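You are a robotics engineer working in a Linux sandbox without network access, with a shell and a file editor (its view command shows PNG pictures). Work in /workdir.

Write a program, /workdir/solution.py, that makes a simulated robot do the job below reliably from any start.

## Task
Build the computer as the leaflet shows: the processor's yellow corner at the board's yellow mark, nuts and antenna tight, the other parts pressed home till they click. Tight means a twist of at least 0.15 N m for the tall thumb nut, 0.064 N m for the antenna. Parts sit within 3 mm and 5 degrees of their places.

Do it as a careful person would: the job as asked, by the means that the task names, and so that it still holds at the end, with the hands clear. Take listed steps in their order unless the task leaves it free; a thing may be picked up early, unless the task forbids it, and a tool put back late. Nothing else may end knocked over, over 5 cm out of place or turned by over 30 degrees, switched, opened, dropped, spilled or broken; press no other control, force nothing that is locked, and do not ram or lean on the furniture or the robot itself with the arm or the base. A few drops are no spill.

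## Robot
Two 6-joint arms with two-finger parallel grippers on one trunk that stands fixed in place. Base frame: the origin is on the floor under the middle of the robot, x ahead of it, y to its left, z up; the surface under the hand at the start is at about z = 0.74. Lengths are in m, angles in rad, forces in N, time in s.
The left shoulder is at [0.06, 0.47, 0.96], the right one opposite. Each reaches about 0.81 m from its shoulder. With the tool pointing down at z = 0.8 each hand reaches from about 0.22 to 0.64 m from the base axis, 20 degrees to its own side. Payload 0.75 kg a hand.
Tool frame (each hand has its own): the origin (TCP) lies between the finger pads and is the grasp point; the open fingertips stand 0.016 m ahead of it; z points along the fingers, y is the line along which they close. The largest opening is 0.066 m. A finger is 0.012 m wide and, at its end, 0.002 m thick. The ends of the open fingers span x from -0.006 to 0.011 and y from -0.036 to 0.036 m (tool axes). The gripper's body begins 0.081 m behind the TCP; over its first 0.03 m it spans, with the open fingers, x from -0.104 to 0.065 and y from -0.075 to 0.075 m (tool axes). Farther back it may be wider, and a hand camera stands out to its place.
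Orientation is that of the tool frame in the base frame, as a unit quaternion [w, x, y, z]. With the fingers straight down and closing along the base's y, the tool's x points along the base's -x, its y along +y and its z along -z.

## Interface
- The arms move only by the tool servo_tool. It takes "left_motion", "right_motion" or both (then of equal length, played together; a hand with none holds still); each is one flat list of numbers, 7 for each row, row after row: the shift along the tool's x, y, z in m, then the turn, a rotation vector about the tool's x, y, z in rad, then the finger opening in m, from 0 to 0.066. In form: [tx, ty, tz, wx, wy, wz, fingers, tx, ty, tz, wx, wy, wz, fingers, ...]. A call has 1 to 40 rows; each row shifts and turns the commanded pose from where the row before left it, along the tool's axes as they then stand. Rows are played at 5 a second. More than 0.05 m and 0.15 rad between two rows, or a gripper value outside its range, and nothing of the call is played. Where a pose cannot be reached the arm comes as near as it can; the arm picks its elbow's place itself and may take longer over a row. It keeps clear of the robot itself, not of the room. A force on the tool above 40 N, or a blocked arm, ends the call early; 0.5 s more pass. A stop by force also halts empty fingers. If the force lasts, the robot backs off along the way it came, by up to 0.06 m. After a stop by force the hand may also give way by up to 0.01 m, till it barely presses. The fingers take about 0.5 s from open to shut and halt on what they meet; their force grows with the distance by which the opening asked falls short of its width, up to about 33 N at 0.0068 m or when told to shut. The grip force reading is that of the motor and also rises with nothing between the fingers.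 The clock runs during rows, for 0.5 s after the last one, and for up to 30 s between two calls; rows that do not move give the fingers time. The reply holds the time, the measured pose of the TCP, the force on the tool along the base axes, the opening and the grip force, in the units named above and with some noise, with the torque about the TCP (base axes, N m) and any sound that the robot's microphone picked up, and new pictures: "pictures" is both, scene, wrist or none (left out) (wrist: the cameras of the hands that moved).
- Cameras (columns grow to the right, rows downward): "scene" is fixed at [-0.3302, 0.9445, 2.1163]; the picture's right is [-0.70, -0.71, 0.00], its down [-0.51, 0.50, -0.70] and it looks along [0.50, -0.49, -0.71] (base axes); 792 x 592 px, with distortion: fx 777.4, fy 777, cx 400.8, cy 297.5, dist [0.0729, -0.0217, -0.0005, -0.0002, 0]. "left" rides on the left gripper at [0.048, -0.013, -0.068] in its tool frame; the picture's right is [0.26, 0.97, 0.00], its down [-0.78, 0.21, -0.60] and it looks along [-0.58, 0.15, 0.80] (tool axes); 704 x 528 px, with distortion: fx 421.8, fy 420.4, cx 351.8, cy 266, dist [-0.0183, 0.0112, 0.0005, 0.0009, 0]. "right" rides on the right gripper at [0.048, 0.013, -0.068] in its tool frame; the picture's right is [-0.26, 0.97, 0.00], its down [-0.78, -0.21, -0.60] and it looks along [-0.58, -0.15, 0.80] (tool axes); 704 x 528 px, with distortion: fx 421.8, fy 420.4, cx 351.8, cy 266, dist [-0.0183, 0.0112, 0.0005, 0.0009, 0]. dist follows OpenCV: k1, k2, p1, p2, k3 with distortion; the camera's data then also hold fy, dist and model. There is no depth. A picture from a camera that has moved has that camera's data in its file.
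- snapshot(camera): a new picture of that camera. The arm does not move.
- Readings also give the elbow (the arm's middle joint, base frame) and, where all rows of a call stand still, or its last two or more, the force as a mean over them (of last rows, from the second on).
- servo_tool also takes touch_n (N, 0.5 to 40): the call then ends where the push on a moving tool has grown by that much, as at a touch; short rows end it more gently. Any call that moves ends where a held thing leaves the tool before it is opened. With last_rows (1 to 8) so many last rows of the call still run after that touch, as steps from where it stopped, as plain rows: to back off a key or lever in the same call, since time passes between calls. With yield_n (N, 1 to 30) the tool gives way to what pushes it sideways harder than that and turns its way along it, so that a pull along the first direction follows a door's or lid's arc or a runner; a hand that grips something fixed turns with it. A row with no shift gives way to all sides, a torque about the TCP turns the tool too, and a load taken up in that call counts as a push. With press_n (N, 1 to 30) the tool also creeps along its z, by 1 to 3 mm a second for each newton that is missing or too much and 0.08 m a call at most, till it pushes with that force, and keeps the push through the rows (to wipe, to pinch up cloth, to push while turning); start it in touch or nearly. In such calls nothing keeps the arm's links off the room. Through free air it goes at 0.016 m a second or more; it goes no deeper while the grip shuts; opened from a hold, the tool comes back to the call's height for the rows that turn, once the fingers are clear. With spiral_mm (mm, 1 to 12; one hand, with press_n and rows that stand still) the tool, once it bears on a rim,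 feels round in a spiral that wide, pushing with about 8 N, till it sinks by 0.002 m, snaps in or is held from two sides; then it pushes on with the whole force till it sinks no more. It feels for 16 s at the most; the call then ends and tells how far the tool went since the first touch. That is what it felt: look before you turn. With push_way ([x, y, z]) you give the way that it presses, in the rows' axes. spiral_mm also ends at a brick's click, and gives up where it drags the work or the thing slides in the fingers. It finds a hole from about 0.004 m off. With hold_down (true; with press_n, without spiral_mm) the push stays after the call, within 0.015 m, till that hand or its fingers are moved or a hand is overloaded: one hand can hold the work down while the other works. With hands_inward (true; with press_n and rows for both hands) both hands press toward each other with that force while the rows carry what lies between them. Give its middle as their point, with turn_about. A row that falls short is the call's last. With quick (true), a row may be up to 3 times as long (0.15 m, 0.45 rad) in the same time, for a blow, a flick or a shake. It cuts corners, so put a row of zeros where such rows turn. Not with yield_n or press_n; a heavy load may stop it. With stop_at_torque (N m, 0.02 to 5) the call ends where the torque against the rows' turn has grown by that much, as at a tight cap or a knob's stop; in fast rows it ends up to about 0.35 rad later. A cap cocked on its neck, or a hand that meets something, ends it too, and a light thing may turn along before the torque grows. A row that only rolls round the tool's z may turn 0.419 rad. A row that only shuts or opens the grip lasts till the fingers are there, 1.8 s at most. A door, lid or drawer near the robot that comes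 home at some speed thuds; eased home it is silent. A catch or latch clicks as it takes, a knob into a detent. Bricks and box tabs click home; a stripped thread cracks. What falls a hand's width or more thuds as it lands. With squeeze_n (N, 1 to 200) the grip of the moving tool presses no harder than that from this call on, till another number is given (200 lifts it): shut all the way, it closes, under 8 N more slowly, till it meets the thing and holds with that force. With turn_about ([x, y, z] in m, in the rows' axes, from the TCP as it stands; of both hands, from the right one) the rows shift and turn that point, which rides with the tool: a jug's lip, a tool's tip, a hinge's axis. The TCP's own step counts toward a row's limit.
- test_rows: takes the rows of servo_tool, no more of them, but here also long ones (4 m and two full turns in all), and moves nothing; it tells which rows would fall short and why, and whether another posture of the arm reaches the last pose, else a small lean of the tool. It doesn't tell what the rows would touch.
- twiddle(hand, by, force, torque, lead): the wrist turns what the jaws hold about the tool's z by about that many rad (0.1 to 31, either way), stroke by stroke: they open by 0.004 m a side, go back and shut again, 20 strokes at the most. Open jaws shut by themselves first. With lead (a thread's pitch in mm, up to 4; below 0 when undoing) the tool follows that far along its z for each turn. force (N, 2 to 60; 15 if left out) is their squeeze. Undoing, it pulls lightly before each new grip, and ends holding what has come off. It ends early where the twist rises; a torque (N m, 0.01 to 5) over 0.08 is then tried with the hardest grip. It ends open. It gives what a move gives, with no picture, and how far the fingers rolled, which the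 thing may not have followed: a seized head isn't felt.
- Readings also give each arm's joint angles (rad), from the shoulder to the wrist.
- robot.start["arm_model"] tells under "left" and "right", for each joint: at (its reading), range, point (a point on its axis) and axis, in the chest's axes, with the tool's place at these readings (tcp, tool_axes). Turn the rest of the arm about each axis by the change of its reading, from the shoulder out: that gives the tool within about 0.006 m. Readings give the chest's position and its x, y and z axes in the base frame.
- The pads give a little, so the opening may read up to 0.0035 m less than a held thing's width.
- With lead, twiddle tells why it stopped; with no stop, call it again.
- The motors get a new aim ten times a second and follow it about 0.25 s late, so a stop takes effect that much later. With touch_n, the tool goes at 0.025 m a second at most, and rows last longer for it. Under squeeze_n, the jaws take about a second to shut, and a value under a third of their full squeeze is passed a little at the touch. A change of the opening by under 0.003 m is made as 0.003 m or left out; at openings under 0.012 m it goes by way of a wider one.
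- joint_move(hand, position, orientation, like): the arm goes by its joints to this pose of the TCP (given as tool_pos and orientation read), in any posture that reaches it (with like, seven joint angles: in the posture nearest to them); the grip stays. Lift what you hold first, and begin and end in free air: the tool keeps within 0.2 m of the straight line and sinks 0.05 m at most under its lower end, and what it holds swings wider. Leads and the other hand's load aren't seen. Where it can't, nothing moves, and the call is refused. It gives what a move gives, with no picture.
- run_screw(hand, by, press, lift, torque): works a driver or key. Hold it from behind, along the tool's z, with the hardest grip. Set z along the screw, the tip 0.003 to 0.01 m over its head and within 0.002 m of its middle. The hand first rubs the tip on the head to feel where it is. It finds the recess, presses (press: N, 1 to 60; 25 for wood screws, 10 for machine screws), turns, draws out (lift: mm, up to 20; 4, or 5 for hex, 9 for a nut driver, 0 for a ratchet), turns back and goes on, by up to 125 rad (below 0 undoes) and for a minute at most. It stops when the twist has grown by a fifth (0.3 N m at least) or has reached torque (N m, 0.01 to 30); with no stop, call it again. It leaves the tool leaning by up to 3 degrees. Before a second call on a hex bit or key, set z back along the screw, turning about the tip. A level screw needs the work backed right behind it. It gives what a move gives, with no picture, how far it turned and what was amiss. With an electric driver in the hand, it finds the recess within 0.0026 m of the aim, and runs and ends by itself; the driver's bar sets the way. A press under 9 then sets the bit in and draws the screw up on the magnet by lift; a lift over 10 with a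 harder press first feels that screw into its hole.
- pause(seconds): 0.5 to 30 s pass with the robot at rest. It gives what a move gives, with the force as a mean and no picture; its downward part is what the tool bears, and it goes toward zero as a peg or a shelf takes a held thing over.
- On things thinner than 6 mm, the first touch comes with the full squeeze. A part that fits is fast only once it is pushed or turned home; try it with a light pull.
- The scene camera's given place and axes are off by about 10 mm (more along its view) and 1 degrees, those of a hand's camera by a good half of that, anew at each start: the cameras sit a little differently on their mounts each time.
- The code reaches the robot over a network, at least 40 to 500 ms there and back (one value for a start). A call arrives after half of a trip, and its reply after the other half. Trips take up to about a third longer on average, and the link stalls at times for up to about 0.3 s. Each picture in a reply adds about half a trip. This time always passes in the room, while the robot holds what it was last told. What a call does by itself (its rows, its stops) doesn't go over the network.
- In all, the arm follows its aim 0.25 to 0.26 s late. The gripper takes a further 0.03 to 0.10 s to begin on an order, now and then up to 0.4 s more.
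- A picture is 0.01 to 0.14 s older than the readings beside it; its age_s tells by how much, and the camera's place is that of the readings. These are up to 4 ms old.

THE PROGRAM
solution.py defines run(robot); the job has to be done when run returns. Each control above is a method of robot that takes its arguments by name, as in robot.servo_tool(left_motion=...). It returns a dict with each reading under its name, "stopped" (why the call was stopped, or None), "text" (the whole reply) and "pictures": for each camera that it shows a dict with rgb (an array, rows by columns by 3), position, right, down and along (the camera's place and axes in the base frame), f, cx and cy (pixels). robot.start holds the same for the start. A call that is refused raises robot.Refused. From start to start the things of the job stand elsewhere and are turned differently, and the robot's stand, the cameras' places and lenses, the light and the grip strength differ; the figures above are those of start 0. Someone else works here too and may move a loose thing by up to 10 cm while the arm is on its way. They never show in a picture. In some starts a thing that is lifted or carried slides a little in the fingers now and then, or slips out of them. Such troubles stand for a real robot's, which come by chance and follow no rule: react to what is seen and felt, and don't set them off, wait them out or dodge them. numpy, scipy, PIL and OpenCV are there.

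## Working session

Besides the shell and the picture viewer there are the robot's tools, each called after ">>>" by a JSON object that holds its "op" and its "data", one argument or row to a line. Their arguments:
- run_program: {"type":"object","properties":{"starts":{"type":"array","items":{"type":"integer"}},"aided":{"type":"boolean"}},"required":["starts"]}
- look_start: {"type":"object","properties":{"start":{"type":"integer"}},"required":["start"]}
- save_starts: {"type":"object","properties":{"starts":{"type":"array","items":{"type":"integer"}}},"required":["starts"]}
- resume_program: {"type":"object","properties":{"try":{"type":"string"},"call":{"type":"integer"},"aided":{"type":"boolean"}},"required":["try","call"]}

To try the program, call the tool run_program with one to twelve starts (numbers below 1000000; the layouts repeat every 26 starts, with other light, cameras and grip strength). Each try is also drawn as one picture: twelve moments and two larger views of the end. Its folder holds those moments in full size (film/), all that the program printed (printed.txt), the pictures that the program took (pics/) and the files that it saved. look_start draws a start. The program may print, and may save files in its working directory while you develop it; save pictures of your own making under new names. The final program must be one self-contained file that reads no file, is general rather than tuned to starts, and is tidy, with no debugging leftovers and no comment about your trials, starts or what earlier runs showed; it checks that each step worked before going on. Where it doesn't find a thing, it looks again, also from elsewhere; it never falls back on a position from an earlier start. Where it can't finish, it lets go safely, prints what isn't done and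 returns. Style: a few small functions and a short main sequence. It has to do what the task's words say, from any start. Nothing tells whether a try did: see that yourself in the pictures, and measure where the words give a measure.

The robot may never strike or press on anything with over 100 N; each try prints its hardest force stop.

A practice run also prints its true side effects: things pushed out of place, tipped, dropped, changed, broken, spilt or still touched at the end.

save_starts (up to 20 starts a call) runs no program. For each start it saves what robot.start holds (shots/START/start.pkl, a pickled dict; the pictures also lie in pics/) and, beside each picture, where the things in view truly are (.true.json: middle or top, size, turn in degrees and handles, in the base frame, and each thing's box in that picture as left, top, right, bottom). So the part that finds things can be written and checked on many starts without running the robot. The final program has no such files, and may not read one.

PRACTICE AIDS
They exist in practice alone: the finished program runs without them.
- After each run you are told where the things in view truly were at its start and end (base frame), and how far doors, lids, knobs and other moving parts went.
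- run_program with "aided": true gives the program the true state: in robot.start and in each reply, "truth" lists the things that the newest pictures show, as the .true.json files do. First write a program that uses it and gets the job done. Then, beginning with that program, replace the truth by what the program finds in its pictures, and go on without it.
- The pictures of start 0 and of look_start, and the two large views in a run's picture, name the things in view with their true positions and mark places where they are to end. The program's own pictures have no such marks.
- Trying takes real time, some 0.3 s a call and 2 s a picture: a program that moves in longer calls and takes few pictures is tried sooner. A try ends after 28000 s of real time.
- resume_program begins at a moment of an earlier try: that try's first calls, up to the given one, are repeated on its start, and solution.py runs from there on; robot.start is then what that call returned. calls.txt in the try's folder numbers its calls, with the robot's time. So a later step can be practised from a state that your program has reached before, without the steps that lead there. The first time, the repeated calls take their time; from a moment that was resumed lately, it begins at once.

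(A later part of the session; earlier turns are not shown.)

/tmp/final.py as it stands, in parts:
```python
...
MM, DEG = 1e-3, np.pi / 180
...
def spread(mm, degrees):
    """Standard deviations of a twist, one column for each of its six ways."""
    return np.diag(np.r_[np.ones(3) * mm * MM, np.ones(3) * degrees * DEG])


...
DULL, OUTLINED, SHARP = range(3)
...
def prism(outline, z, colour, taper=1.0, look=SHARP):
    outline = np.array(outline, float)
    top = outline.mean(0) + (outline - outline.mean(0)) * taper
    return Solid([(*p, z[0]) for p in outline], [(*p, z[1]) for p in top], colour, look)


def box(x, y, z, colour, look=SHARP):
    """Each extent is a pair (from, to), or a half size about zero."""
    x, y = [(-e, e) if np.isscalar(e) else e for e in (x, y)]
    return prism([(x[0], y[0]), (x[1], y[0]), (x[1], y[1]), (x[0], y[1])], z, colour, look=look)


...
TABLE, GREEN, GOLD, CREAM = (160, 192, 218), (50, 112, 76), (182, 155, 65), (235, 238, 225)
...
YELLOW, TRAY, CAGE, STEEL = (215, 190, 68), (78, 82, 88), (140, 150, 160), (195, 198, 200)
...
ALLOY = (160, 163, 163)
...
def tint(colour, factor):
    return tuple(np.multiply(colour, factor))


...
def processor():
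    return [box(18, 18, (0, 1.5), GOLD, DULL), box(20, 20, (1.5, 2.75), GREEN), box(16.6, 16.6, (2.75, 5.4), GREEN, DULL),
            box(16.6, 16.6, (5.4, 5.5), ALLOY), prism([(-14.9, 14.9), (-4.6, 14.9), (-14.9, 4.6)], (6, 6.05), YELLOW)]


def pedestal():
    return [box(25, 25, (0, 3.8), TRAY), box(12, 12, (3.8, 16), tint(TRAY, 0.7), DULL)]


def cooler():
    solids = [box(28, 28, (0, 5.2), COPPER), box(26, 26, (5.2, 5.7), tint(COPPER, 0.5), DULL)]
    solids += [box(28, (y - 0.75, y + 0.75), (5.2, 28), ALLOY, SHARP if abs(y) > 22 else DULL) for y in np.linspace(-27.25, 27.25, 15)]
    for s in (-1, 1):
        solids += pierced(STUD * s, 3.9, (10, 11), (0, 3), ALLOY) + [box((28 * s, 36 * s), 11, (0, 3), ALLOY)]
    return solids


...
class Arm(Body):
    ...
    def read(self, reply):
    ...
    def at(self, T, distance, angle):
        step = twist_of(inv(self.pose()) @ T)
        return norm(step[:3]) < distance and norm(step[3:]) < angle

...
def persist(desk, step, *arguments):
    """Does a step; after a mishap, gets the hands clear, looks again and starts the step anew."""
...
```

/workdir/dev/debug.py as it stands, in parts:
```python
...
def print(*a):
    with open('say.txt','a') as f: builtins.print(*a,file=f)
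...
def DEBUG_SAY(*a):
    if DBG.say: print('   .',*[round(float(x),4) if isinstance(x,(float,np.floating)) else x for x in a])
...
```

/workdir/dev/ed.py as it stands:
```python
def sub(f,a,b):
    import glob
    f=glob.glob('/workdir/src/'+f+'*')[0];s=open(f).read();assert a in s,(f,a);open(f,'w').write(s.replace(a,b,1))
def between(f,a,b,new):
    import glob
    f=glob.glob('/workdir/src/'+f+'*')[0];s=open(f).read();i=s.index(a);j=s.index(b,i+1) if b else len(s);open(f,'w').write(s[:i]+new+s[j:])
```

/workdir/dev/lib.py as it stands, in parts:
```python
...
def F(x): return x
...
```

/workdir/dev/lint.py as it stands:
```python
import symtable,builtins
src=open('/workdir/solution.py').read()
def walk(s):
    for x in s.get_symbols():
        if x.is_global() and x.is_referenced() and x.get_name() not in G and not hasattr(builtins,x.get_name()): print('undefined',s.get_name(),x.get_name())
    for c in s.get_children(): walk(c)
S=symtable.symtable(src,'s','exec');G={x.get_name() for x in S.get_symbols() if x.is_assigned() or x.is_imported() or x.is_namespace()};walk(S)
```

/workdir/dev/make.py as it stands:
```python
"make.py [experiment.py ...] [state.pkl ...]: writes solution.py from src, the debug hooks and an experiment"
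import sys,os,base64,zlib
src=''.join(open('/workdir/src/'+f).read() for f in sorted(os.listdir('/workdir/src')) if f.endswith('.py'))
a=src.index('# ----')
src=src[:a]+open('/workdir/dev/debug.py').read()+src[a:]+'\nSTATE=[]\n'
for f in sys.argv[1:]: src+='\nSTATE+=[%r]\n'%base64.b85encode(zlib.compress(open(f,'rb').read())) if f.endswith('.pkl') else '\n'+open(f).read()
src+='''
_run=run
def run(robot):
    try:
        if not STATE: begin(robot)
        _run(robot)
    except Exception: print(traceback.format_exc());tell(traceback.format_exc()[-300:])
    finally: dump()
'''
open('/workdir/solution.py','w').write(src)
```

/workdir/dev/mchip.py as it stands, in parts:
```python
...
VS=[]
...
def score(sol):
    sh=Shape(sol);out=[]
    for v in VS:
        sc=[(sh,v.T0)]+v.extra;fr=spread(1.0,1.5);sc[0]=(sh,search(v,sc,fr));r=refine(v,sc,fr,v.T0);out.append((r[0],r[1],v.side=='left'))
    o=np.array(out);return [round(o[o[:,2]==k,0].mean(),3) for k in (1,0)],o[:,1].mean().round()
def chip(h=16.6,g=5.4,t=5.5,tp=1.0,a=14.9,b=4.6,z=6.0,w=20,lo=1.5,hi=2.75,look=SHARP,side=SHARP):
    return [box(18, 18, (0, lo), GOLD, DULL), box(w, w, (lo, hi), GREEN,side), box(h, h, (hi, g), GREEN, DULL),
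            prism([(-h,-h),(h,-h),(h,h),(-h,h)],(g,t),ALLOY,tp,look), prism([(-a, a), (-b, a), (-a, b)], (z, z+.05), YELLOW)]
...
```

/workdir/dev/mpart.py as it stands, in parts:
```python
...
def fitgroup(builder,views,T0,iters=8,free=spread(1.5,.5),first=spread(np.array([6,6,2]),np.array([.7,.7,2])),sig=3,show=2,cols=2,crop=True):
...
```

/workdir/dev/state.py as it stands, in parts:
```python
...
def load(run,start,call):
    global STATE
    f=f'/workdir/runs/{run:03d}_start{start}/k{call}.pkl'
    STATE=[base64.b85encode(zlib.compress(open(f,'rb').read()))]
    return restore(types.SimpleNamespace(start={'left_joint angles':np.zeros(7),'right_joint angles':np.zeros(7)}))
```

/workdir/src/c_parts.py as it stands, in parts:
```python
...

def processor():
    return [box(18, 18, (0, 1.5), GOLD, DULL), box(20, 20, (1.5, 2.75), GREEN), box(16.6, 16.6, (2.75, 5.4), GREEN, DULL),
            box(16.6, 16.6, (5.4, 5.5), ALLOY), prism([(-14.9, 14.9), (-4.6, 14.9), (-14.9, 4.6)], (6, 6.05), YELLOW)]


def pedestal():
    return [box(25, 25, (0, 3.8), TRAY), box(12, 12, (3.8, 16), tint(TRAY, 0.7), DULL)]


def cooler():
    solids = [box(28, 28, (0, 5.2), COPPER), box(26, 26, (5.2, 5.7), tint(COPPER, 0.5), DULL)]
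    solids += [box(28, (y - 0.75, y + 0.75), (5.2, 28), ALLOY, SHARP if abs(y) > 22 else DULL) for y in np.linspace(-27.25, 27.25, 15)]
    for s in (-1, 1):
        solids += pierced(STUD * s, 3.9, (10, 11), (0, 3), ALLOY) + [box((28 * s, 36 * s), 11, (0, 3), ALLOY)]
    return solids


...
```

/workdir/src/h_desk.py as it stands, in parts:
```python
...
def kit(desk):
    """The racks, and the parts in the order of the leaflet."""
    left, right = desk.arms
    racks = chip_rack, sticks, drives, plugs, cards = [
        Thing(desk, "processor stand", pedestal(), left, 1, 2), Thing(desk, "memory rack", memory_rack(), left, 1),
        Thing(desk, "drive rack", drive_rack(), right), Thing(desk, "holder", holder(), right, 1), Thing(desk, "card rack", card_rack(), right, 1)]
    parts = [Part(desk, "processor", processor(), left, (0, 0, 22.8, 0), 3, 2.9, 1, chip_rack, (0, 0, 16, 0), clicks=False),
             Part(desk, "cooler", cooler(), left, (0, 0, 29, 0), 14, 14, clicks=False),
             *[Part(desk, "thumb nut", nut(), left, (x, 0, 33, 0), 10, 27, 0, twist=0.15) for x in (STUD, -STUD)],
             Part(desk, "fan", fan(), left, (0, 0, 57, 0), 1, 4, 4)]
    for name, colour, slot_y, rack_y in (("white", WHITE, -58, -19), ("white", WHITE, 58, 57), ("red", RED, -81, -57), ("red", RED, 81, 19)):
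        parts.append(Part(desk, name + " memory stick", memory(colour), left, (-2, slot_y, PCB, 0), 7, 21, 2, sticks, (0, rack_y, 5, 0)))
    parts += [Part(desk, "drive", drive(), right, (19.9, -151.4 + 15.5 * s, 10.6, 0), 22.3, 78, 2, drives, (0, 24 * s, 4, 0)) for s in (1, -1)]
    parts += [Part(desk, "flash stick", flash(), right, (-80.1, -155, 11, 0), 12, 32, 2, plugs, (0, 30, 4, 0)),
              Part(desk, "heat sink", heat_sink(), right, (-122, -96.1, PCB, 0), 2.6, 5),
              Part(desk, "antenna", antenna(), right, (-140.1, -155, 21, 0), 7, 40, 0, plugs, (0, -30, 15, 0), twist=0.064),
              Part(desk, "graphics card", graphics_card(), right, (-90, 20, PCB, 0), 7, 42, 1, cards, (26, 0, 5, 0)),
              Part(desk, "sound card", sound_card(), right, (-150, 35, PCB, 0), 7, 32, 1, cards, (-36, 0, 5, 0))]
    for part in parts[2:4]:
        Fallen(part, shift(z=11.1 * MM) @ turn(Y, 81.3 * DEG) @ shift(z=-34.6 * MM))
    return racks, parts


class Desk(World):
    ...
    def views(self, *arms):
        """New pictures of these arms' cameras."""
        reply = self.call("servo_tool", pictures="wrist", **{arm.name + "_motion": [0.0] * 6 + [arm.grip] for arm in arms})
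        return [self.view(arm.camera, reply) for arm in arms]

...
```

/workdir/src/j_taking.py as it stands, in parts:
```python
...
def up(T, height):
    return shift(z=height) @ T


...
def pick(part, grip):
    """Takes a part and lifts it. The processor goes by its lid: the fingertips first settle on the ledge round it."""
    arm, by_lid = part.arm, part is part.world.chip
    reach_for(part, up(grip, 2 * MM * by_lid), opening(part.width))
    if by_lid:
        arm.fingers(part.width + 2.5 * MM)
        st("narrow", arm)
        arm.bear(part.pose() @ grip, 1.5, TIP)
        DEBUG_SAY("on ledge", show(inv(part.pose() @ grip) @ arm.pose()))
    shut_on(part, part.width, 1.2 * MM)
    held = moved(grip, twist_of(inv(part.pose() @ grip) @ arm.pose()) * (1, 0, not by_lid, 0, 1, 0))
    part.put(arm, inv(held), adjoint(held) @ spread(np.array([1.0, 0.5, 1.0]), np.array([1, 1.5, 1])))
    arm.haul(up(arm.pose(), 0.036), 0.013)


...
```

```bash
cd /workdir && cat > dev/mchip2.py <<'E'
__name__='x'
exec(open('/workdir/dev/mchip.py').read())
def b1():
    h=F(16.5);g=F(5.3);t=F(5.9);a=F(15.2);b=F(4.7);z=F(6.05);w=F(20.0);lo=F(1.5);tp=F(16.0)
    return chip(h,g,t,tp/h,a,b,z,w,lo,2.75,OUTLINED,OUTLINED)
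def b2():
    h=F(16.5);g=F(5.4);a=F(15.2);b=F(4.7);z=F(6.05);w=F(20.0);lo=F(1.5)
    return chip(h,g,g+.1,1,a,b,z,w,lo,2.75,SHARP,OUTLINED)
import io,contextlib
for b in (b1,b2):
    PAR.clear();vs=[v for v in VS if v.q>.45][::2]
    with contextlib.redirect_stdout(io.StringIO()): fitgroup(b,vs,None,8,spread(1,1.5),spread(1,1.5),sig=.5)
    print({k.split('=')[1]:round(v,2) for k,v in PAR.items()},score(b()))
E
sed -n '/^def bundle/,/^def /p' dev/lib.py; time python3 dev/mchip2.py
```

```text
def bundle(build,P,obs,iters=6,sig=None,reach=(4,3,2.5,2,1.5,1.5),fixed=()):
    """build(P)->list of shapes; obs: list of dict(view, T=[pose per shape or None], extra=[(shape,T)], free=[6xk]) ; poses refined too"""
    ks=[k for k in P if k not in fixed];P0=dict(P)
    for it in range(iters):
        sh=build(P);dE=[]
        for k in ks:
            Q=dict(P);Q[k]+=0.01;dE.append([(b.edges-a.edges)/0.01 for a,b in zip(sh,build(Q))])
        s=np.array([(sig or {}).get(k,2.0) for k in ks]);H=np.diag(1/s**2);g=-np.array([P[k]-P0[k] for k in ks])/s**2;back=[];tot=[]
        rc=reach[min(it,len(reach)-1)]
        for o in obs:
            v=o['view'];idx=[i for i,T in enumerate(o['T']) if T is not None]
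            scene=[(sh[i],o['T'][i]) for i in idx]+o.get('extra',[])
            Jp=[];Jx=[];d=[];w=[];fr=o['free'](o)
            for n,i in enumerate(idx):
                e=Edges(v,[scene[n]]+scene[:n]+scene[n+1:],3,2500)
                if not e.count: continue
                px,fl=e.flow(v,inv(v.T)@o['T'][i]);dd,gg=e.match(v,px,rc)
                Jp.append(np.array([np.sum(fl[:,:3]*(D[i][e.ids,0]*(1-e.along[:,None])+D[i][e.ids,1]*e.along[:,None]),1) for D in dE]).T);Jx.append(fl@fr[i]);d.append(dd);w.append(gg/(1+(dd/(.45*rc))**2)**2)
            if not d: continue
            Jp,Jx,d,w=map(np.concatenate,(Jp,Jx,d,w));A=Jx.T@(Jx*w[:,None])+np.eye(Jx.shape[1]);B=Jx.T@(Jp*w[:,None]);c=Jx.T@(w*d)
            H+=Jp.T@(Jp*w[:,None])-B.T@np.linalg.solve(A,B);g+=Jp.T@(w*d)-B.T@np.linalg.solve(A,c);back.append((o,idx,fr,A,B,c));o['q']=round(float(np.mean(w)),2);tot.append(o['q'])
        dp=np.linalg.solve(H,g)
        for k,x in zip(ks,dp): P[k]+=x
        for o,idx,fr,A,B,c in back:
            u=np.linalg.solve(A,c-B@dp)
            for i in idx: o['T'][i]=moved(o['T'][i],fr[i]@u)
    sd=np.sqrt(np.diag(np.linalg.inv(H)));print('q',tot)
    print(' '.join(f'{k}={P[k]:.2f}'+(f'(±{x:.1f})' if x>.15 else '') for k,x in zip(ks,sd)))
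    return P
def masked_views(L):
{'16.5': np.float64(16.77), '5.3': np.float64(5.96), '5.9': np.float64(6.3), '15.2': np.float64(15.49), '4.7': np.float64(4.43), '6.05': np.float64(6.61), '20.0': np.float64(19.88), '1.5': np.float64(1.23), '16.0': np.float64(16.6)} ([np.float64(0.621), np.float64(0.383)], np.float64(269.0))
{'16.5': np.float64(16.74), '5.4': np.float64(5.97), '15.2': np.float64(15.5), '4.7': np.float64(4.42), '6.05': np.float64(6.66), '20.0': np.float64(19.88), '1.5': np.float64(1.27)} ([np.float64(0.651), np.float64(0.438)], np.float64(310.0))
real	0m21.020s
user	0m31.790s
sys	0m1.293s
```

```bash
cd /workdir && cat > dev/mchip3.py <<'E'
__name__='x'
exec(open('/workdir/dev/mchip.py').read())
def c(): return chip(16.75,5.4,5.5,1,15.5,4.4,6.1,19.9,0.7,2.2,SHARP,OUTLINED)
print('chip',score(c()))
VS=[]
for s in (208,211,212,215,216,218,221,223,224,226,228,231):
    vs=views(52,s,'processor stand');VS+=[v for v in vs if v.side=='left' and v.q>.35 and v.n<125][-3:]
print(len(VS),'old',score(pedestal()+at(processor(),z=16)),'new',score(pedestal()+at(c(),z=16)))
def b1():
    w=F(25.0);t=F(3.8);z=F(16.0);x=F(0.01);y=F(0.02)
    return [box(w, w, (0, t), TRAY), box(12, 12, (t, z), tint(TRAY, 0.7), DULL)]+at(c(),x,y,z)
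def b2():
    w=F(25.0);t=F(3.8);z=F(16.0);x=F(0.01);y=F(0.02)
    return [box(w, w, (0, t), TRAY,OUTLINED), box(12, 12, (t, z), tint(TRAY, 0.7), DULL)]+at(c(),x,y,z)
import io,contextlib
for b in (b1,b2):
    PAR.clear()
    with contextlib.redirect_stdout(io.StringIO()): fitgroup(b,VS,None,8,spread(1,1.5),spread(1,1.5),sig=.5)
    print({k.split('=')[1]:round(v,2) for k,v in PAR.items()},score(b()))
E
time python3 dev/mchip3.py; python3 - <<'E'
import json,glob
for f in glob.glob('/workdir/shots/*/pics/*left*.true.json')[:2]:
    t=json.load(open(f));t=t['things'] if isinstance(t,dict) else t
    print([x for x in t if 'proc' in x['name']])
E
```

```text
chip ([np.float64(0.651), np.float64(0.439)], np.float64(310.0))
36 old ([np.float64(0.664), np.float64(nan)], np.float64(399.0)) new ([np.float64(0.844), np.float64(nan)], np.float64(364.0))
{'25.0': np.float64(24.78), '3.8': np.float64(3.35), '16.0': np.float64(15.58), '0.01': np.float64(0.15), '0.02': np.float64(-0.01)} ([np.float64(0.864), np.float64(nan)], np.float64(365.0))
{'25.0': np.float64(24.74), '3.8': np.float64(3.61), '16.0': np.float64(15.72), '0.01': np.float64(0.09), '0.02': np.float64(0.02)} ([np.float64(0.867), np.float64(nan)], np.float64(340.0))
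[{'name': 'processor', 'centre': [0.555, 0.218, 0.759], 'size': [0.04, 0.04, 0.006], 'yaw': -108.0, 'tilt': 0, 'foot_top_z': [0.756, 0.762]}]
[{'name': 'processor', 'centre': [0.715, 0.222, 0.759], 'size': [0.04, 0.04, 0.006], 'yaw': -124.0, 'tilt': 0, 'foot_top_z': [0.756, 0.762], 'box': [232, 338, 278, 371]}]<string>:10: RuntimeWarning: Mean of empty slice.
numpy/_core/_methods.py:144: RuntimeWarning: invalid value encountered in scalar divide
  ret = ret.dtype.type(ret / rcount)

real	0m31.280s
user	0m46.127s
sys	0m1.197s
```

```bash
cd /workdir && python3 - <<'E'
exec(open('/workdir/dev/ed.py').read())
between('c','def processor():','def cooler():','''def processor():
    return [box(18, 18, (0, 0.4), GOLD, DULL), box(19.9, 19.9, (0.4, 1.9), GREEN, OUTLINED), box(16.75, 16.75, (1.9, 5.1), GREEN, DULL),
            box(16.75, 16.75, (5.1, 5.2), ALLOY), prism([(-15.5, 15.5), (-4.4, 15.5), (-15.5, 4.4)], (5.8, 5.85), YELLOW)]


def pedestal():
    return [box(24.8, 24.8, (0, 3.6), TRAY, OUTLINED), box(12, 12, (3.6, 16), tint(TRAY, 0.7), DULL)]


''')
sub('h','(0, 0, 22.8, 0), 3, 2.9, 1','(0, 0, 22.8, 0), 3, 2.3, 1')
sub('j','up(grip, 2 * MM * by_lid)','up(grip, 1.7 * MM * by_lid)')
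E
cat > dev/xf.py <<'E'
def build(desk):
    for part in desk.parts[:1]:
        DEBUG_SAY("=====", part.name)
        persist(desk, install, part)
E
python3 dev/make.py dev/xf.py; python3 dev/lint.py
```

```text
(no output)
```

>>> {"op": "run_program", "data": {
  "starts": [221,234,235,236,237,240,243,246,248,251,253,256],
  "aided": true
}}

```text
start 221: the program ran to its end; ended at 277 s after 142 calls; force stops 0; side effects: none; picture: runs/057_start221/film.png
truly, at the start (base frame, m): processor middle [0.685, 0.243, 0.759], turned -111.0 degrees; cooler middle [0.732, 0.33, 0.754], turned -101.0 degrees; tall thumb nut middle [0.631, 0.393, 0.76], turned -60.0 degrees; tall thumb nut middle [0.61, 0.302, 0.76], turned -124.0 degrees; cooler fan middle [0.776, 0.436, 0.748], turned -95.0 degrees; red memory stick middle [0.498, 0.303, 0.763], turned -86.0 degrees; white memory stick middle [0.495, 0.341, 0.763], turned -86.0 degrees; white memory stick middle [0.501, 0.265, 0.763], turned -86.0 degrees; red memory stick middle [0.504, 0.227, 0.763], turned -86.0 degrees; graphics card middle [0.707, -0.326, 0.782], turned -95.0 degrees; sound card middle [0.658, -0.321, 0.773], turned -95.0 degrees; teal drive middle [0.543, -0.23, 0.794], turned -81.0 degrees; teal drive middle [0.55, -0.278, 0.794], turned -81.0 degrees; purple heat sink middle [0.491, -0.362, 0.748], turned -70.0 degrees; yellow flash stick middle [0.385, -0.131, 0.77], turned -121.0 degrees; antenna middle [0.355, -0.182, 0.801], turned -121.0 degrees
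truly, at the end (base frame, m): processor middle [0.425, 0.069, 0.766], turned -90.0 degrees; cooler middle [0.732, 0.33, 0.754], turned -101.0 degrees; tall thumb nut middle [0.61, 0.302, 0.76], turned -124.0 degrees; cooler fan middle [0.776, 0.436, 0.748], turned -95.0 degrees; red memory stick middle [0.504, 0.227, 0.763], turned -86.0 degrees; graphics card middle [0.707, -0.326, 0.782], turned -95.0 degrees; sound card middle [0.658, -0.321, 0.773], turned -95.0 degrees; teal drive middle [0.543, -0.23, 0.794], turned -81.0 degrees; teal drive middle [0.55, -0.278, 0.794], turned -81.0 degrees; purple heat sink middle [0.491, -0.362, 0.748], turned -70.0 degrees; yellow flash stick middle [0.375, -0.162, 0.77], turned -132.0 degrees; antenna middle [0.335, -0.207, 0.801], turned -131.0 degrees; memory holder middle [0.499, 0.284, 0.75], turned -86.0 degrees; antenna holder middle [0.355, -0.184, 0.751], turned -132.0 degrees; drive holder middle [0.546, -0.254, 0.751], turned -81.0 degrees
Not done: cooler, thumb nut, thumb nut, fan, white memory stick, white memory stick, red memory stick, red memory stick, drive, drive, flash stick, heat sink, antenna, graphics card, sound card
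calls 142 pictures 35 clock 276.7 cpu 20

start 234: the program ran to its end; ended at 212 s after 113 calls; force stops 0; side effects: none; picture: runs/057_start234/film.png
truly, at the start (base frame, m): processor middle [0.683, 0.276, 0.759], turned -75.0 degrees; cooler middle [0.758, 0.378, 0.754], turned -78.0 degrees; tall thumb nut middle [0.635, 0.505, 0.76], turned -124.0 degrees; tall thumb nut middle [0.45, 0.477, 0.76], turned -79.0 degrees; cooler fan middle [0.634, 0.353, 0.748], turned -94.0 degrees; red memory stick middle [0.468, 0.359, 0.763], turned -99.0 degrees; white memory stick middle [0.474, 0.396, 0.763], turned -99.0 degrees; white memory stick middle [0.462, 0.321, 0.763], turned -99.0 degrees; red memory stick middle [0.456, 0.284, 0.763], turned -99.0 degrees; graphics card middle [0.71, -0.279, 0.782], turned -95.0 degrees; sound card middle [0.661, -0.275, 0.773], turned -95.0 degrees; teal drive middle [0.565, -0.153, 0.794], turned -90.0 degrees; teal drive middle [0.565, -0.201, 0.794], turned -90.0 degrees; purple heat sink middle [0.535, -0.275, 0.748], turned -128.0 degrees; yellow flash stick middle [0.331, -0.16, 0.77], turned -69.0 degrees; antenna middle [0.352, -0.217, 0.801], turned -69.0 degrees
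truly, at the end (base frame, m): processor middle [0.454, 0.096, 0.766], turned -89.0 degrees; cooler middle [0.758, 0.378, 0.754], turned -78.0 degrees; tall thumb nut middle [0.635, 0.505, 0.76], turned -124.0 degrees; tall thumb nut middle [0.45, 0.477, 0.76], turned -79.0 degrees; cooler fan middle [0.634, 0.353, 0.748], turned -94.0 degrees; red memory stick middle [0.468, 0.359, 0.763], turned -99.0 degrees; white memory stick middle [0.474, 0.396, 0.763], turned -99.0 degrees; white memory stick middle [0.462, 0.321, 0.763], turned -99.0 degrees; red memory stick middle [0.456, 0.284, 0.763], turned -99.0 degrees; graphics card middle [0.71, -0.279, 0.782], turned -95.0 degrees; sound card middle [0.661, -0.275, 0.773], turned -95.0 degrees; teal drive middle [0.565, -0.153, 0.794], turned -90.0 degrees; teal drive middle [0.565, -0.201, 0.794], turned -90.0 degrees; purple heat sink middle [0.535, -0.275, 0.748], turned -128.0 degrees; yellow flash stick middle [0.331, -0.16, 0.77], turned -69.0 degrees; antenna middle [0.352, -0.217, 0.801], turned -69.0 degrees
Not done: cooler, thumb nut, thumb nut, fan, white memory stick, white memory stick, red memory stick, red memory stick, drive, drive, flash stick, heat sink, antenna, graphics card, sound card
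calls 113 pictures 32 clock 212.4 cpu 20

start 235: the program ran to its end; ended at 206 s after 109 calls; force stops 0; side effects: none; picture: runs/057_start235/film.png
truly, at the start (base frame, m): processor middle [0.682, 0.311, 0.759], turned -102.0 degrees; cooler middle [0.678, 0.437, 0.754], turned -90.0 degrees; tall thumb nut middle [0.57, 0.554, 0.76], turned -60.0 degrees; tall thumb nut middle [0.396, 0.415, 0.76], turned -106.0 degrees; cooler fan middle [0.643, 0.566, 0.748], turned -106.0 degrees; red memory stick middle [0.517, 0.412, 0.763], turned -84.0 degrees; white memory stick middle [0.513, 0.45, 0.763], turned -84.0 degrees; white memory stick middle [0.521, 0.374, 0.763], turned -84.0 degrees; red memory stick middle [0.525, 0.337, 0.763], turned -84.0 degrees; graphics card middle [0.67, -0.21, 0.782], turned -94.0 degrees; sound card middle [0.621, -0.207, 0.773], turned -94.0 degrees; teal drive middle [0.506, -0.12, 0.794], turned -90.0 degrees; teal drive middle [0.506, -0.168, 0.794], turned -90.0 degrees; purple heat sink middle [0.544, -0.268, 0.748], turned -66.0 degrees; yellow flash stick middle [0.379, -0.154, 0.77], turned -117.0 degrees; antenna middle [0.352, -0.208, 0.801], turned -117.0 degrees
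truly, at the end (base frame, m): processor middle [0.414, 0.145, 0.766], turned -90.0 degrees; cooler middle [0.678, 0.437, 0.754], turned -90.0 degrees; tall thumb nut middle [0.57, 0.554, 0.76], turned -60.0 degrees; tall thumb nut middle [0.396, 0.415, 0.76], turned -106.0 degrees; cooler fan middle [0.643, 0.566, 0.748], turned -106.0 degrees; red memory stick middle [0.517, 0.412, 0.763], turned -84.0 degrees; white memory stick middle [0.513, 0.45, 0.763], turned -84.0 degrees; white memory stick middle [0.521, 0.374, 0.763], turned -84.0 degrees; red memory stick middle [0.525, 0.337, 0.763], turned -84.0 degrees; graphics card middle [0.67, -0.21, 0.782], turned -94.0 degrees; sound card middle [0.621, -0.207, 0.773], turned -94.0 degrees; teal drive middle [0.506, -0.12, 0.794], turned -90.0 degrees; teal drive middle [0.506, -0.168, 0.794], turned -90.0 degrees; purple heat sink middle [0.544, -0.268, 0.748], turned -66.0 degrees; yellow flash stick middle [0.379, -0.154, 0.77], turned -117.0 degrees; antenna middle [0.352, -0.208, 0.801], turned -117.0 degrees
Not done: cooler, thumb nut, thumb nut, fan, white memory stick, white memory stick, red memory stick, red memory stick, drive, drive, flash stick, heat sink, antenna, graphics card, sound card
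calls 109 pictures 30 clock 205.9 cpu 16

start 236: the program ran to its end; ended at 252 s after 135 calls; force stops 0; side effects: none; picture: runs/057_start236/film.png
truly, at the start (base frame, m): processor middle [0.622, 0.287, 0.759], turned -73.0 degrees; cooler middle [0.738, 0.364, 0.754], turned -84.0 degrees; tall thumb nut middle [0.508, 0.501, 0.76], turned -90.0 degrees; tall thumb nut middle [0.632, 0.463, 0.76], turned -102.0 degrees; cooler fan middle [0.745, 0.471, 0.748], turned -59.0 degrees; red memory stick middle [0.463, 0.364, 0.763], turned -80.0 degrees; white memory stick middle [0.456, 0.401, 0.763], turned -80.0 degrees; white memory stick middle [0.47, 0.326, 0.763], turned -80.0 degrees; red memory stick middle [0.477, 0.289, 0.763], turned -80.0 degrees; graphics card middle [0.704, -0.275, 0.782], turned -101.0 degrees; sound card middle [0.655, -0.266, 0.773], turned -101.0 degrees; teal drive middle [0.544, -0.157, 0.794], turned -94.0 degrees; teal drive middle [0.541, -0.205, 0.794], turned -94.0 degrees; yellow flash stick middle [0.327, -0.081, 0.77], turned -95.0 degrees; antenna middle [0.321, -0.141, 0.801], turned -95.0 degrees; antenna holder middle [0.324, -0.111, 0.751], turned -95.0 degrees
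truly, at the end (base frame, m): processor middle [0.456, 0.102, 0.766], turned -91.0 degrees; cooler middle [0.738, 0.364, 0.754], turned -84.0 degrees; tall thumb nut middle [0.508, 0.501, 0.76], turned -90.0 degrees; tall thumb nut middle [0.632, 0.463, 0.76], turned -102.0 degrees; cooler fan middle [0.745, 0.471, 0.748], turned -59.0 degrees; red memory stick middle [0.463, 0.364, 0.763], turned -80.0 degrees; white memory stick middle [0.456, 0.401, 0.763], turned -80.0 degrees; white memory stick middle [0.47, 0.326, 0.763], turned -80.0 degrees; red memory stick middle [0.477, 0.289, 0.763], turned -80.0 degrees; graphics card middle [0.704, -0.275, 0.782], turned -101.0 degrees; sound card middle [0.655, -0.266, 0.773], turned -101.0 degrees; teal drive middle [0.544, -0.157, 0.794], turned -94.0 degrees; teal drive middle [0.541, -0.205, 0.794], turned -94.0 degrees; purple heat sink middle [0.554, -0.337, 0.748], turned -123.0 degrees; antenna middle [0.323, -0.171, 0.801], turned -95.0 degrees; memory holder middle [0.466, 0.345, 0.75], turned -80.0 degrees
Not done: cooler, thumb nut, thumb nut, fan, white memory stick, white memory stick, red memory stick, red memory stick, drive, drive, flash stick, heat sink, antenna, graphics card, sound card
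calls 135 pictures 36 clock 252.0 cpu 23

start 237: the program ran to its end; ended at 261 s after 141 calls; force stops 0; side effects: none; picture: runs/057_start237/film.png
truly, at the start (base frame, m): processor middle [0.554, 0.218, 0.759], turned -108.0 degrees; cooler middle [0.77, 0.279, 0.754], turned -56.0 degrees; tall thumb nut middle [0.589, 0.304, 0.76], turned -99.0 degrees; tall thumb nut middle [0.542, 0.294, 0.76], turned -79.0 degrees; cooler fan middle [0.704, 0.435, 0.748], turned -96.0 degrees; red memory stick middle [0.408, 0.284, 0.763], turned -80.0 degrees; white memory stick middle [0.401, 0.322, 0.763], turned -80.0 degrees; white memory stick middle [0.415, 0.247, 0.763], turned -80.0 degrees; red memory stick middle [0.421, 0.21, 0.763], turned -80.0 degrees; graphics card middle [0.658, -0.27, 0.782], turned -77.0 degrees; sound card middle [0.61, -0.281, 0.773], turned -77.0 degrees; teal drive middle [0.497, -0.225, 0.794], turned -96.0 degrees; teal drive middle [0.492, -0.272, 0.794], turned -96.0 degrees; purple heat sink middle [0.511, -0.365, 0.748], turned -80.0 degrees; yellow flash stick middle [0.315, -0.142, 0.77], turned -65.0 degrees; antenna middle [0.34, -0.196, 0.801], turned -65.0 degrees
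truly, at the end (base frame, m): processor middle [0.404, 0.053, 0.766], turned -90.0 degrees; cooler middle [0.77, 0.279, 0.754], turned -56.0 degrees; tall thumb nut middle [0.589, 0.304, 0.76], turned -99.0 degrees; tall thumb nut middle [0.542, 0.294, 0.76], turned -79.0 degrees; cooler fan middle [0.704, 0.435, 0.748], turned -96.0 degrees; red memory stick middle [0.408, 0.284, 0.763], turned -80.0 degrees; white memory stick middle [0.401, 0.322, 0.763], turned -80.0 degrees; white memory stick middle [0.415, 0.247, 0.763], turned -80.0 degrees; red memory stick middle [0.421, 0.21, 0.763], turned -80.0 degrees; graphics card middle [0.658, -0.27, 0.782], turned -77.0 degrees; sound card middle [0.61, -0.281, 0.773], turned -77.0 degrees; teal drive middle [0.497, -0.225, 0.794], turned -96.0 degrees; teal drive middle [0.492, -0.272, 0.794], turned -96.0 degrees; purple heat sink middle [0.511, -0.365, 0.748], turned -80.0 degrees; yellow flash stick middle [0.311, -0.168, 0.77], turned -52.0 degrees; antenna middle [0.348, -0.215, 0.801], turned -52.0 degrees
Not done: cooler, thumb nut, thumb nut, fan, white memory stick, white memory stick, red memory stick, red memory stick, drive, drive, flash stick, heat sink, antenna, graphics card, sound card
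calls 141 pictures 35 clock 261.2 cpu 20

start 240: the program ran to its end; ended at 244 s after 114 calls; force stops 0; side effects: none; picture: runs/057_start240/film.png
truly, at the start (base frame, m): processor middle [0.645, 0.212, 0.759], turned -108.0 degrees; cooler middle [0.605, 0.324, 0.754], turned -96.0 degrees; tall thumb nut middle [0.641, 0.413, 0.76], turned -113.0 degrees; tall thumb nut middle [0.49, 0.41, 0.76], turned -116.0 degrees; cooler fan middle [0.594, 0.478, 0.748], turned -100.0 degrees; red memory stick middle [0.422, 0.313, 0.763], turned -85.0 degrees; white memory stick middle [0.419, 0.351, 0.763], turned -85.0 degrees; white memory stick middle [0.426, 0.276, 0.763], turned -85.0 degrees; red memory stick middle [0.429, 0.238, 0.763], turned -85.0 degrees; graphics card middle [0.67, -0.311, 0.782], turned -94.0 degrees; sound card middle [0.621, -0.308, 0.773], turned -94.0 degrees; teal drive middle [0.515, -0.223, 0.794], turned -72.0 degrees; teal drive middle [0.53, -0.269, 0.794], turned -72.0 degrees; purple heat sink middle [0.476, -0.349, 0.748], turned -92.0 degrees; yellow flash stick middle [0.38, -0.195, 0.77], turned -58.0 degrees; antenna middle [0.412, -0.246, 0.801], turned -58.0 degrees
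truly, at the end (base frame, m): processor middle [0.394, 0.043, 0.766], turned -89.0 degrees; cooler middle [0.605, 0.324, 0.754], turned -96.0 degrees; tall thumb nut middle [0.641, 0.413, 0.76], turned -113.0 degrees; tall thumb nut middle [0.49, 0.41, 0.76], turned -116.0 degrees; cooler fan middle [0.594, 0.478, 0.748], turned -100.0 degrees; red memory stick middle [0.422, 0.313, 0.763], turned -85.0 degrees; white memory stick middle [0.419, 0.351, 0.763], turned -85.0 degrees; white memory stick middle [0.426, 0.276, 0.763], turned -85.0 degrees; red memory stick middle [0.429, 0.238, 0.763], turned -85.0 degrees; graphics card middle [0.67, -0.311, 0.782], turned -94.0 degrees; sound card middle [0.621, -0.308, 0.773], turned -94.0 degrees; teal drive middle [0.515, -0.223, 0.794], turned -72.0 degrees; teal drive middle [0.53, -0.269, 0.794], turned -72.0 degrees; purple heat sink middle [0.476, -0.349, 0.748], turned -92.0 degrees; yellow flash stick middle [0.38, -0.195, 0.77], turned -58.0 degrees; antenna middle [0.412, -0.246, 0.801], turned -58.0 degrees
Not done: cooler, thumb nut, thumb nut, fan, white memory stick, white memory stick, red memory stick, red memory stick, drive, drive, flash stick, heat sink, antenna, graphics card, sound card
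calls 114 pictures 29 clock 243.8 cpu 17

start 243: the program ran to its end; ended at 223 s after 112 calls; force stops 0; side effects: none; picture: runs/057_start243/film.png
truly, at the start (base frame, m): processor middle [0.729, 0.291, 0.759], turned -88.0 degrees; cooler middle [0.789, 0.381, 0.754], turned -78.0 degrees; tall thumb nut middle [0.484, 0.494, 0.76], turned -85.0 degrees; tall thumb nut middle [0.46, 0.424, 0.76], turned -92.0 degrees; cooler fan middle [0.679, 0.48, 0.748], turned -78.0 degrees; red memory stick middle [0.563, 0.346, 0.763], turned -91.0 degrees; white memory stick middle [0.564, 0.384, 0.763], turned -91.0 degrees; white memory stick middle [0.563, 0.308, 0.763], turned -91.0 degrees; red memory stick middle [0.563, 0.27, 0.763], turned -91.0 degrees; graphics card middle [0.698, -0.264, 0.782], turned -84.0 degrees; sound card middle [0.648, -0.269, 0.773], turned -84.0 degrees; teal drive middle [0.551, -0.158, 0.794], turned -96.0 degrees; teal drive middle [0.546, -0.206, 0.794], turned -96.0 degrees; purple heat sink middle [0.558, -0.299, 0.748], turned -97.0 degrees; yellow flash stick middle [0.351, -0.155, 0.77], turned -73.0 degrees; antenna middle [0.368, -0.213, 0.801], turned -73.0 degrees
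truly, at the end (base frame, m): processor middle [0.456, 0.093, 0.766], turned -90.0 degrees; cooler middle [0.789, 0.381, 0.754], turned -78.0 degrees; tall thumb nut middle [0.484, 0.494, 0.76], turned -85.0 degrees; tall thumb nut middle [0.46, 0.424, 0.76], turned -92.0 degrees; cooler fan middle [0.679, 0.48, 0.748], turned -78.0 degrees; red memory stick middle [0.563, 0.346, 0.763], turned -91.0 degrees; white memory stick middle [0.564, 0.384, 0.763], turned -91.0 degrees; white memory stick middle [0.563, 0.308, 0.763], turned -91.0 degrees; red memory stick middle [0.563, 0.27, 0.763], turned -91.0 degrees; graphics card middle [0.698, -0.264, 0.782], turned -84.0 degrees; sound card middle [0.648, -0.269, 0.773], turned -84.0 degrees; teal drive middle [0.551, -0.158, 0.794], turned -96.0 degrees; teal drive middle [0.546, -0.206, 0.794], turned -96.0 degrees; purple heat sink middle [0.558, -0.299, 0.748], turned -97.0 degrees; yellow flash stick middle [0.351, -0.155, 0.77], turned -73.0 degrees; antenna middle [0.368, -0.213, 0.801], turned -73.0 degrees
Not done: cooler, thumb nut, thumb nut, fan, white memory stick, white memory stick, red memory stick, red memory stick, drive, drive, flash stick, heat sink, antenna, graphics card, sound card
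calls 112 pictures 29 clock 223.3 cpu 17

start 246: the program ran to its end; ended at 219 s after 111 calls; force stops 0; side effects: none; picture: runs/057_start246/film.png
truly, at the start (base frame, m): processor middle [0.588, 0.275, 0.759], turned -104.0 degrees; cooler middle [0.762, 0.348, 0.754], turned -55.0 degrees; tall thumb nut middle [0.643, 0.406, 0.76], turned -60.0 degrees; tall thumb nut middle [0.557, 0.491, 0.76], turned -92.0 degrees; cooler fan middle [0.687, 0.505, 0.748], turned -119.0 degrees; red memory stick middle [0.425, 0.344, 0.763], turned -67.0 degrees; white memory stick middle [0.41, 0.38, 0.763], turned -67.0 degrees; white memory stick middle [0.44, 0.309, 0.763], turned -67.0 degrees; red memory stick middle [0.455, 0.274, 0.763], turned -67.0 degrees; graphics card middle [0.68, -0.238, 0.782], turned -104.0 degrees; sound card middle [0.632, -0.226, 0.773], turned -104.0 degrees; teal drive middle [0.508, -0.173, 0.794], turned -79.0 degrees; teal drive middle [0.516, -0.221, 0.794], turned -79.0 degrees; purple heat sink middle [0.509, -0.292, 0.748], turned -74.0 degrees; yellow flash stick middle [0.397, -0.186, 0.77], turned -111.0 degrees; antenna middle [0.376, -0.242, 0.801], turned -111.0 degrees
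truly, at the end (base frame, m): processor middle [0.434, 0.094, 0.766], turned -90.0 degrees; cooler middle [0.762, 0.348, 0.754], turned -55.0 degrees; tall thumb nut middle [0.643, 0.406, 0.76], turned -60.0 degrees; tall thumb nut middle [0.557, 0.491, 0.76], turned -92.0 degrees; cooler fan middle [0.687, 0.505, 0.748], turned -119.0 degrees; red memory stick middle [0.425, 0.344, 0.763], turned -67.0 degrees; white memory stick middle [0.41, 0.38, 0.763], turned -67.0 degrees; white memory stick middle [0.44, 0.309, 0.763], turned -67.0 degrees; red memory stick middle [0.455, 0.274, 0.763], turned -67.0 degrees; graphics card middle [0.68, -0.238, 0.782], turned -104.0 degrees; sound card middle [0.632, -0.226, 0.773], turned -104.0 degrees; teal drive middle [0.508, -0.173, 0.794], turned -79.0 degrees; teal drive middle [0.516, -0.221, 0.794], turned -79.0 degrees; purple heat sink middle [0.509, -0.292, 0.748], turned -74.0 degrees; yellow flash stick middle [0.397, -0.186, 0.77], turned -111.0 degrees; antenna middle [0.376, -0.242, 0.801], turned -111.0 degrees
Not done: cooler, thumb nut, thumb nut, fan, white memory stick, white memory stick, red memory stick, red memory stick, drive, drive, flash stick, heat sink, antenna, graphics card, sound card
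calls 111 pictures 29 clock 219.3 cpu 18

start 248: the program ran to its end; ended at 261 s after 153 calls; force stops 0; side effects: none; picture: runs/057_start248/film.png
truly, at the start (base frame, m): processor middle [0.625, 0.292, 0.759], turned -88.0 degrees; cooler middle [0.733, 0.331, 0.754], turned -89.0 degrees; tall thumb nut middle [0.582, 0.396, 0.76], turned -104.0 degrees; tall thumb nut middle [0.446, 0.402, 0.76], turned -102.0 degrees; cooler fan middle [0.652, 0.438, 0.748], turned -73.0 degrees; red memory stick middle [0.466, 0.295, 0.763], turned -102.0 degrees; white memory stick middle [0.474, 0.332, 0.763], turned -102.0 degrees; white memory stick middle [0.458, 0.258, 0.763], turned -102.0 degrees; red memory stick middle [0.45, 0.221, 0.763], turned -102.0 degrees; graphics card middle [0.684, -0.291, 0.782], turned -71.0 degrees; sound card middle [0.637, -0.307, 0.773], turned -71.0 degrees; teal drive middle [0.519, -0.229, 0.794], turned -107.0 degrees; teal drive middle [0.505, -0.275, 0.794], turned -107.0 degrees; purple heat sink middle [0.493, -0.388, 0.748], turned -111.0 degrees; yellow flash stick middle [0.343, -0.097, 0.77], turned -105.0 degrees; antenna middle [0.328, -0.155, 0.801], turned -105.0 degrees
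truly, at the end (base frame, m): processor middle [0.421, 0.069, 0.766], turned -94.0 degrees; cooler middle [0.733, 0.331, 0.754], turned -89.0 degrees; tall thumb nut middle [0.582, 0.396, 0.76], turned -104.0 degrees; tall thumb nut middle [0.446, 0.402, 0.76], turned -102.0 degrees; cooler fan middle [0.652, 0.438, 0.748], turned -73.0 degrees; red memory stick middle [0.466, 0.295, 0.763], turned -102.0 degrees; white memory stick middle [0.474, 0.332, 0.763], turned -102.0 degrees; white memory stick middle [0.458, 0.258, 0.763], turned -102.0 degrees; red memory stick middle [0.45, 0.221, 0.763], turned -102.0 degrees; graphics card middle [0.684, -0.291, 0.782], turned -71.0 degrees; sound card middle [0.637, -0.307, 0.773], turned -71.0 degrees; teal drive middle [0.519, -0.229, 0.794], turned -107.0 degrees; teal drive middle [0.505, -0.275, 0.794], turned -107.0 degrees; purple heat sink middle [0.493, -0.388, 0.748], turned -111.0 degrees; yellow flash stick middle [0.328, -0.144, 0.77], turned -105.0 degrees; antenna middle [0.313, -0.202, 0.801], turned -106.0 degrees
81 mishap the board has not come along
Not done: cooler, thumb nut, thumb nut, fan, white memory stick, white memory stick, red memory stick, red memory stick, drive, drive, flash stick, heat sink, antenna, graphics card, sound card
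calls 153 pictures 35 clock 261.3 cpu 19

start 251: the program ran to its end; ended at 281 s after 138 calls; force stops 0; side effects: none; picture: runs/057_start251/film.png
truly, at the start (base frame, m): processor middle [0.567, 0.31, 0.759], turned -113.0 degrees; cooler middle [0.77, 0.352, 0.754], turned -76.0 degrees; tall thumb nut middle [0.495, 0.499, 0.76], turned -104.0 degrees; tall thumb nut middle [0.601, 0.446, 0.76], turned -93.0 degrees; cooler fan middle [0.659, 0.387, 0.748], turned -83.0 degrees; red memory stick middle [0.368, 0.349, 0.763], turned -64.0 degrees; white memory stick middle [0.352, 0.383, 0.763], turned -64.0 degrees; white memory stick middle [0.385, 0.315, 0.763], turned -64.0 degrees; red memory stick middle [0.401, 0.28, 0.763], turned -64.0 degrees; graphics card middle [0.661, -0.257, 0.782], turned -89.0 degrees; sound card middle [0.611, -0.259, 0.773], turned -89.0 degrees; teal drive middle [0.524, -0.132, 0.794], turned -90.0 degrees; teal drive middle [0.524, -0.18, 0.794], turned -90.0 degrees; purple heat sink middle [0.378, -0.305, 0.748], turned -125.0 degrees; yellow flash stick middle [0.299, -0.091, 0.77], turned -67.0 degrees; antenna middle [0.322, -0.146, 0.801], turned -67.0 degrees
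truly, at the end (base frame, m): processor middle [0.445, 0.092, 0.766], turned -90.0 degrees; cooler middle [0.77, 0.352, 0.754], turned -76.0 degrees; tall thumb nut middle [0.495, 0.499, 0.76], turned -104.0 degrees; tall thumb nut middle [0.601, 0.446, 0.76], turned -93.0 degrees; cooler fan middle [0.659, 0.387, 0.748], turned -83.0 degrees; red memory stick middle [0.368, 0.349, 0.763], turned -64.0 degrees; white memory stick middle [0.352, 0.383, 0.763], turned -64.0 degrees; white memory stick middle [0.385, 0.315, 0.763], turned -64.0 degrees; red memory stick middle [0.401, 0.28, 0.763], turned -64.0 degrees; graphics card middle [0.661, -0.257, 0.782], turned -89.0 degrees; teal drive middle [0.524, -0.132, 0.794], turned -90.0 degrees; teal drive middle [0.524, -0.18, 0.794], turned -90.0 degrees; purple heat sink middle [0.378, -0.305, 0.748], turned -125.0 degrees; yellow flash stick middle [0.292, -0.125, 0.77], turned -55.0 degrees; antenna middle [0.327, -0.174, 0.801], turned -55.0 degrees; memory holder middle [0.377, 0.332, 0.75], turned -64.0 degrees
Not done: cooler, thumb nut, thumb nut, fan, white memory stick, white memory stick, red memory stick, red memory stick, drive, drive, flash stick, heat sink, antenna, graphics card, sound card
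calls 138 pictures 35 clock 280.7 cpu 20

start 253: the program ran to its end; ended at 233 s after 125 calls; force stops 0; side effects: none; picture: runs/057_start253/film.png
truly, at the start (base frame, m): processor middle [0.607, 0.332, 0.759], turned -111.0 degrees; cooler middle [0.661, 0.44, 0.754], turned -94.0 degrees; tall thumb nut middle [0.447, 0.55, 0.76], turned -80.0 degrees; tall thumb nut middle [0.499, 0.495, 0.76], turned -82.0 degrees; cooler fan middle [0.641, 0.554, 0.748], turned -74.0 degrees; red memory stick middle [0.45, 0.37, 0.763], turned -89.0 degrees; white memory stick middle [0.449, 0.408, 0.763], turned -89.0 degrees; white memory stick middle [0.451, 0.332, 0.763], turned -89.0 degrees; red memory stick middle [0.452, 0.294, 0.763], turned -89.0 degrees; graphics card middle [0.653, -0.232, 0.782], turned -86.0 degrees; sound card middle [0.604, -0.236, 0.773], turned -86.0 degrees; teal drive middle [0.503, -0.093, 0.794], turned -86.0 degrees; teal drive middle [0.507, -0.141, 0.794], turned -86.0 degrees; purple heat sink middle [0.516, -0.226, 0.748], turned -111.0 degrees; yellow flash stick middle [0.351, -0.112, 0.77], turned -105.0 degrees; antenna middle [0.336, -0.17, 0.801], turned -105.0 degrees
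truly, at the end (base frame, m): processor middle [0.435, 0.143, 0.766], turned -89.0 degrees; cooler middle [0.661, 0.44, 0.754], turned -94.0 degrees; tall thumb nut middle [0.447, 0.55, 0.76], turned -80.0 degrees; tall thumb nut middle [0.499, 0.495, 0.76], turned -82.0 degrees; cooler fan middle [0.641, 0.554, 0.748], turned -74.0 degrees; red memory stick middle [0.45, 0.37, 0.763], turned -89.0 degrees; white memory stick middle [0.449, 0.408, 0.763], turned -89.0 degrees; white memory stick middle [0.451, 0.332, 0.763], turned -89.0 degrees; red memory stick middle [0.452, 0.294, 0.763], turned -89.0 degrees; graphics card middle [0.653, -0.232, 0.782], turned -86.0 degrees; sound card middle [0.604, -0.236, 0.773], turned -86.0 degrees; teal drive middle [0.503, -0.093, 0.794], turned -86.0 degrees; teal drive middle [0.507, -0.141, 0.794], turned -86.0 degrees; purple heat sink middle [0.516, -0.226, 0.748], turned -111.0 degrees; yellow flash stick middle [0.351, -0.112, 0.77], turned -105.0 degrees; antenna middle [0.336, -0.17, 0.801], turned -105.0 degrees
Not done: cooler, thumb nut, thumb nut, fan, white memory stick, white memory stick, red memory stick, red memory stick, drive, drive, flash stick, heat sink, antenna, graphics card, sound card
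calls 125 pictures 35 clock 233.4 cpu 21

start 256: the program ran to its end; ended at 297 s after 139 calls; force stops 0; side effects: none; picture: runs/057_start256/film.png
truly, at the start (base frame, m): processor middle [0.71, 0.331, 0.759], turned -108.0 degrees; cooler middle [0.663, 0.423, 0.754], turned -87.0 degrees; tall thumb nut middle [0.574, 0.395, 0.76], turned -112.0 degrees; tall thumb nut middle [0.558, 0.442, 0.76], turned -125.0 degrees; cooler fan middle [0.747, 0.512, 0.748], turned -117.0 degrees; red memory stick middle [0.42, 0.388, 0.763], turned -88.0 degrees; white memory stick middle [0.418, 0.426, 0.763], turned -88.0 degrees; white memory stick middle [0.421, 0.35, 0.763], turned -88.0 degrees; red memory stick middle [0.422, 0.312, 0.763], turned -88.0 degrees; graphics card middle [0.682, -0.178, 0.782], turned -105.0 degrees; sound card middle [0.635, -0.165, 0.773], turned -105.0 degrees; teal drive middle [0.523, -0.123, 0.794], turned -99.0 degrees; teal drive middle [0.515, -0.171, 0.794], turned -99.0 degrees; purple heat sink middle [0.457, -0.258, 0.748], turned -103.0 degrees; yellow flash stick middle [0.327, -0.058, 0.77], turned -105.0 degrees; antenna middle [0.311, -0.116, 0.801], turned -105.0 degrees
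truly, at the end (base frame, m): processor middle [0.425, 0.144, 0.766], turned -89.0 degrees; cooler middle [0.663, 0.423, 0.754], turned -87.0 degrees; tall thumb nut middle [0.574, 0.395, 0.76], turned -112.0 degrees; tall thumb nut middle [0.558, 0.442, 0.76], turned -125.0 degrees; cooler fan middle [0.747, 0.512, 0.748], turned -117.0 degrees; red memory stick middle [0.42, 0.388, 0.763], turned -88.0 degrees; white memory stick middle [0.418, 0.426, 0.763], turned -88.0 degrees; white memory stick middle [0.421, 0.35, 0.763], turned -88.0 degrees; red memory stick middle [0.422, 0.312, 0.763], turned -88.0 degrees; graphics card middle [0.682, -0.178, 0.782], turned -105.0 degrees; sound card middle [0.635, -0.165, 0.773], turned -105.0 degrees; teal drive middle [0.523, -0.123, 0.794], turned -99.0 degrees; teal drive middle [0.515, -0.171, 0.794], turned -99.0 degrees; purple heat sink middle [0.457, -0.258, 0.748], turned -103.0 degrees; yellow flash stick middle [0.327, -0.071, 0.77], turned -105.0 degrees; antenna middle [0.311, -0.129, 0.801], turned -106.0 degrees
Not done: cooler, thumb nut, thumb nut, fan, white memory stick, white memory stick, red memory stick, red memory stick, drive, drive, flash stick, heat sink, antenna, graphics card, sound card
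calls 139 pictures 36 clock 296.8 cpu 21
```

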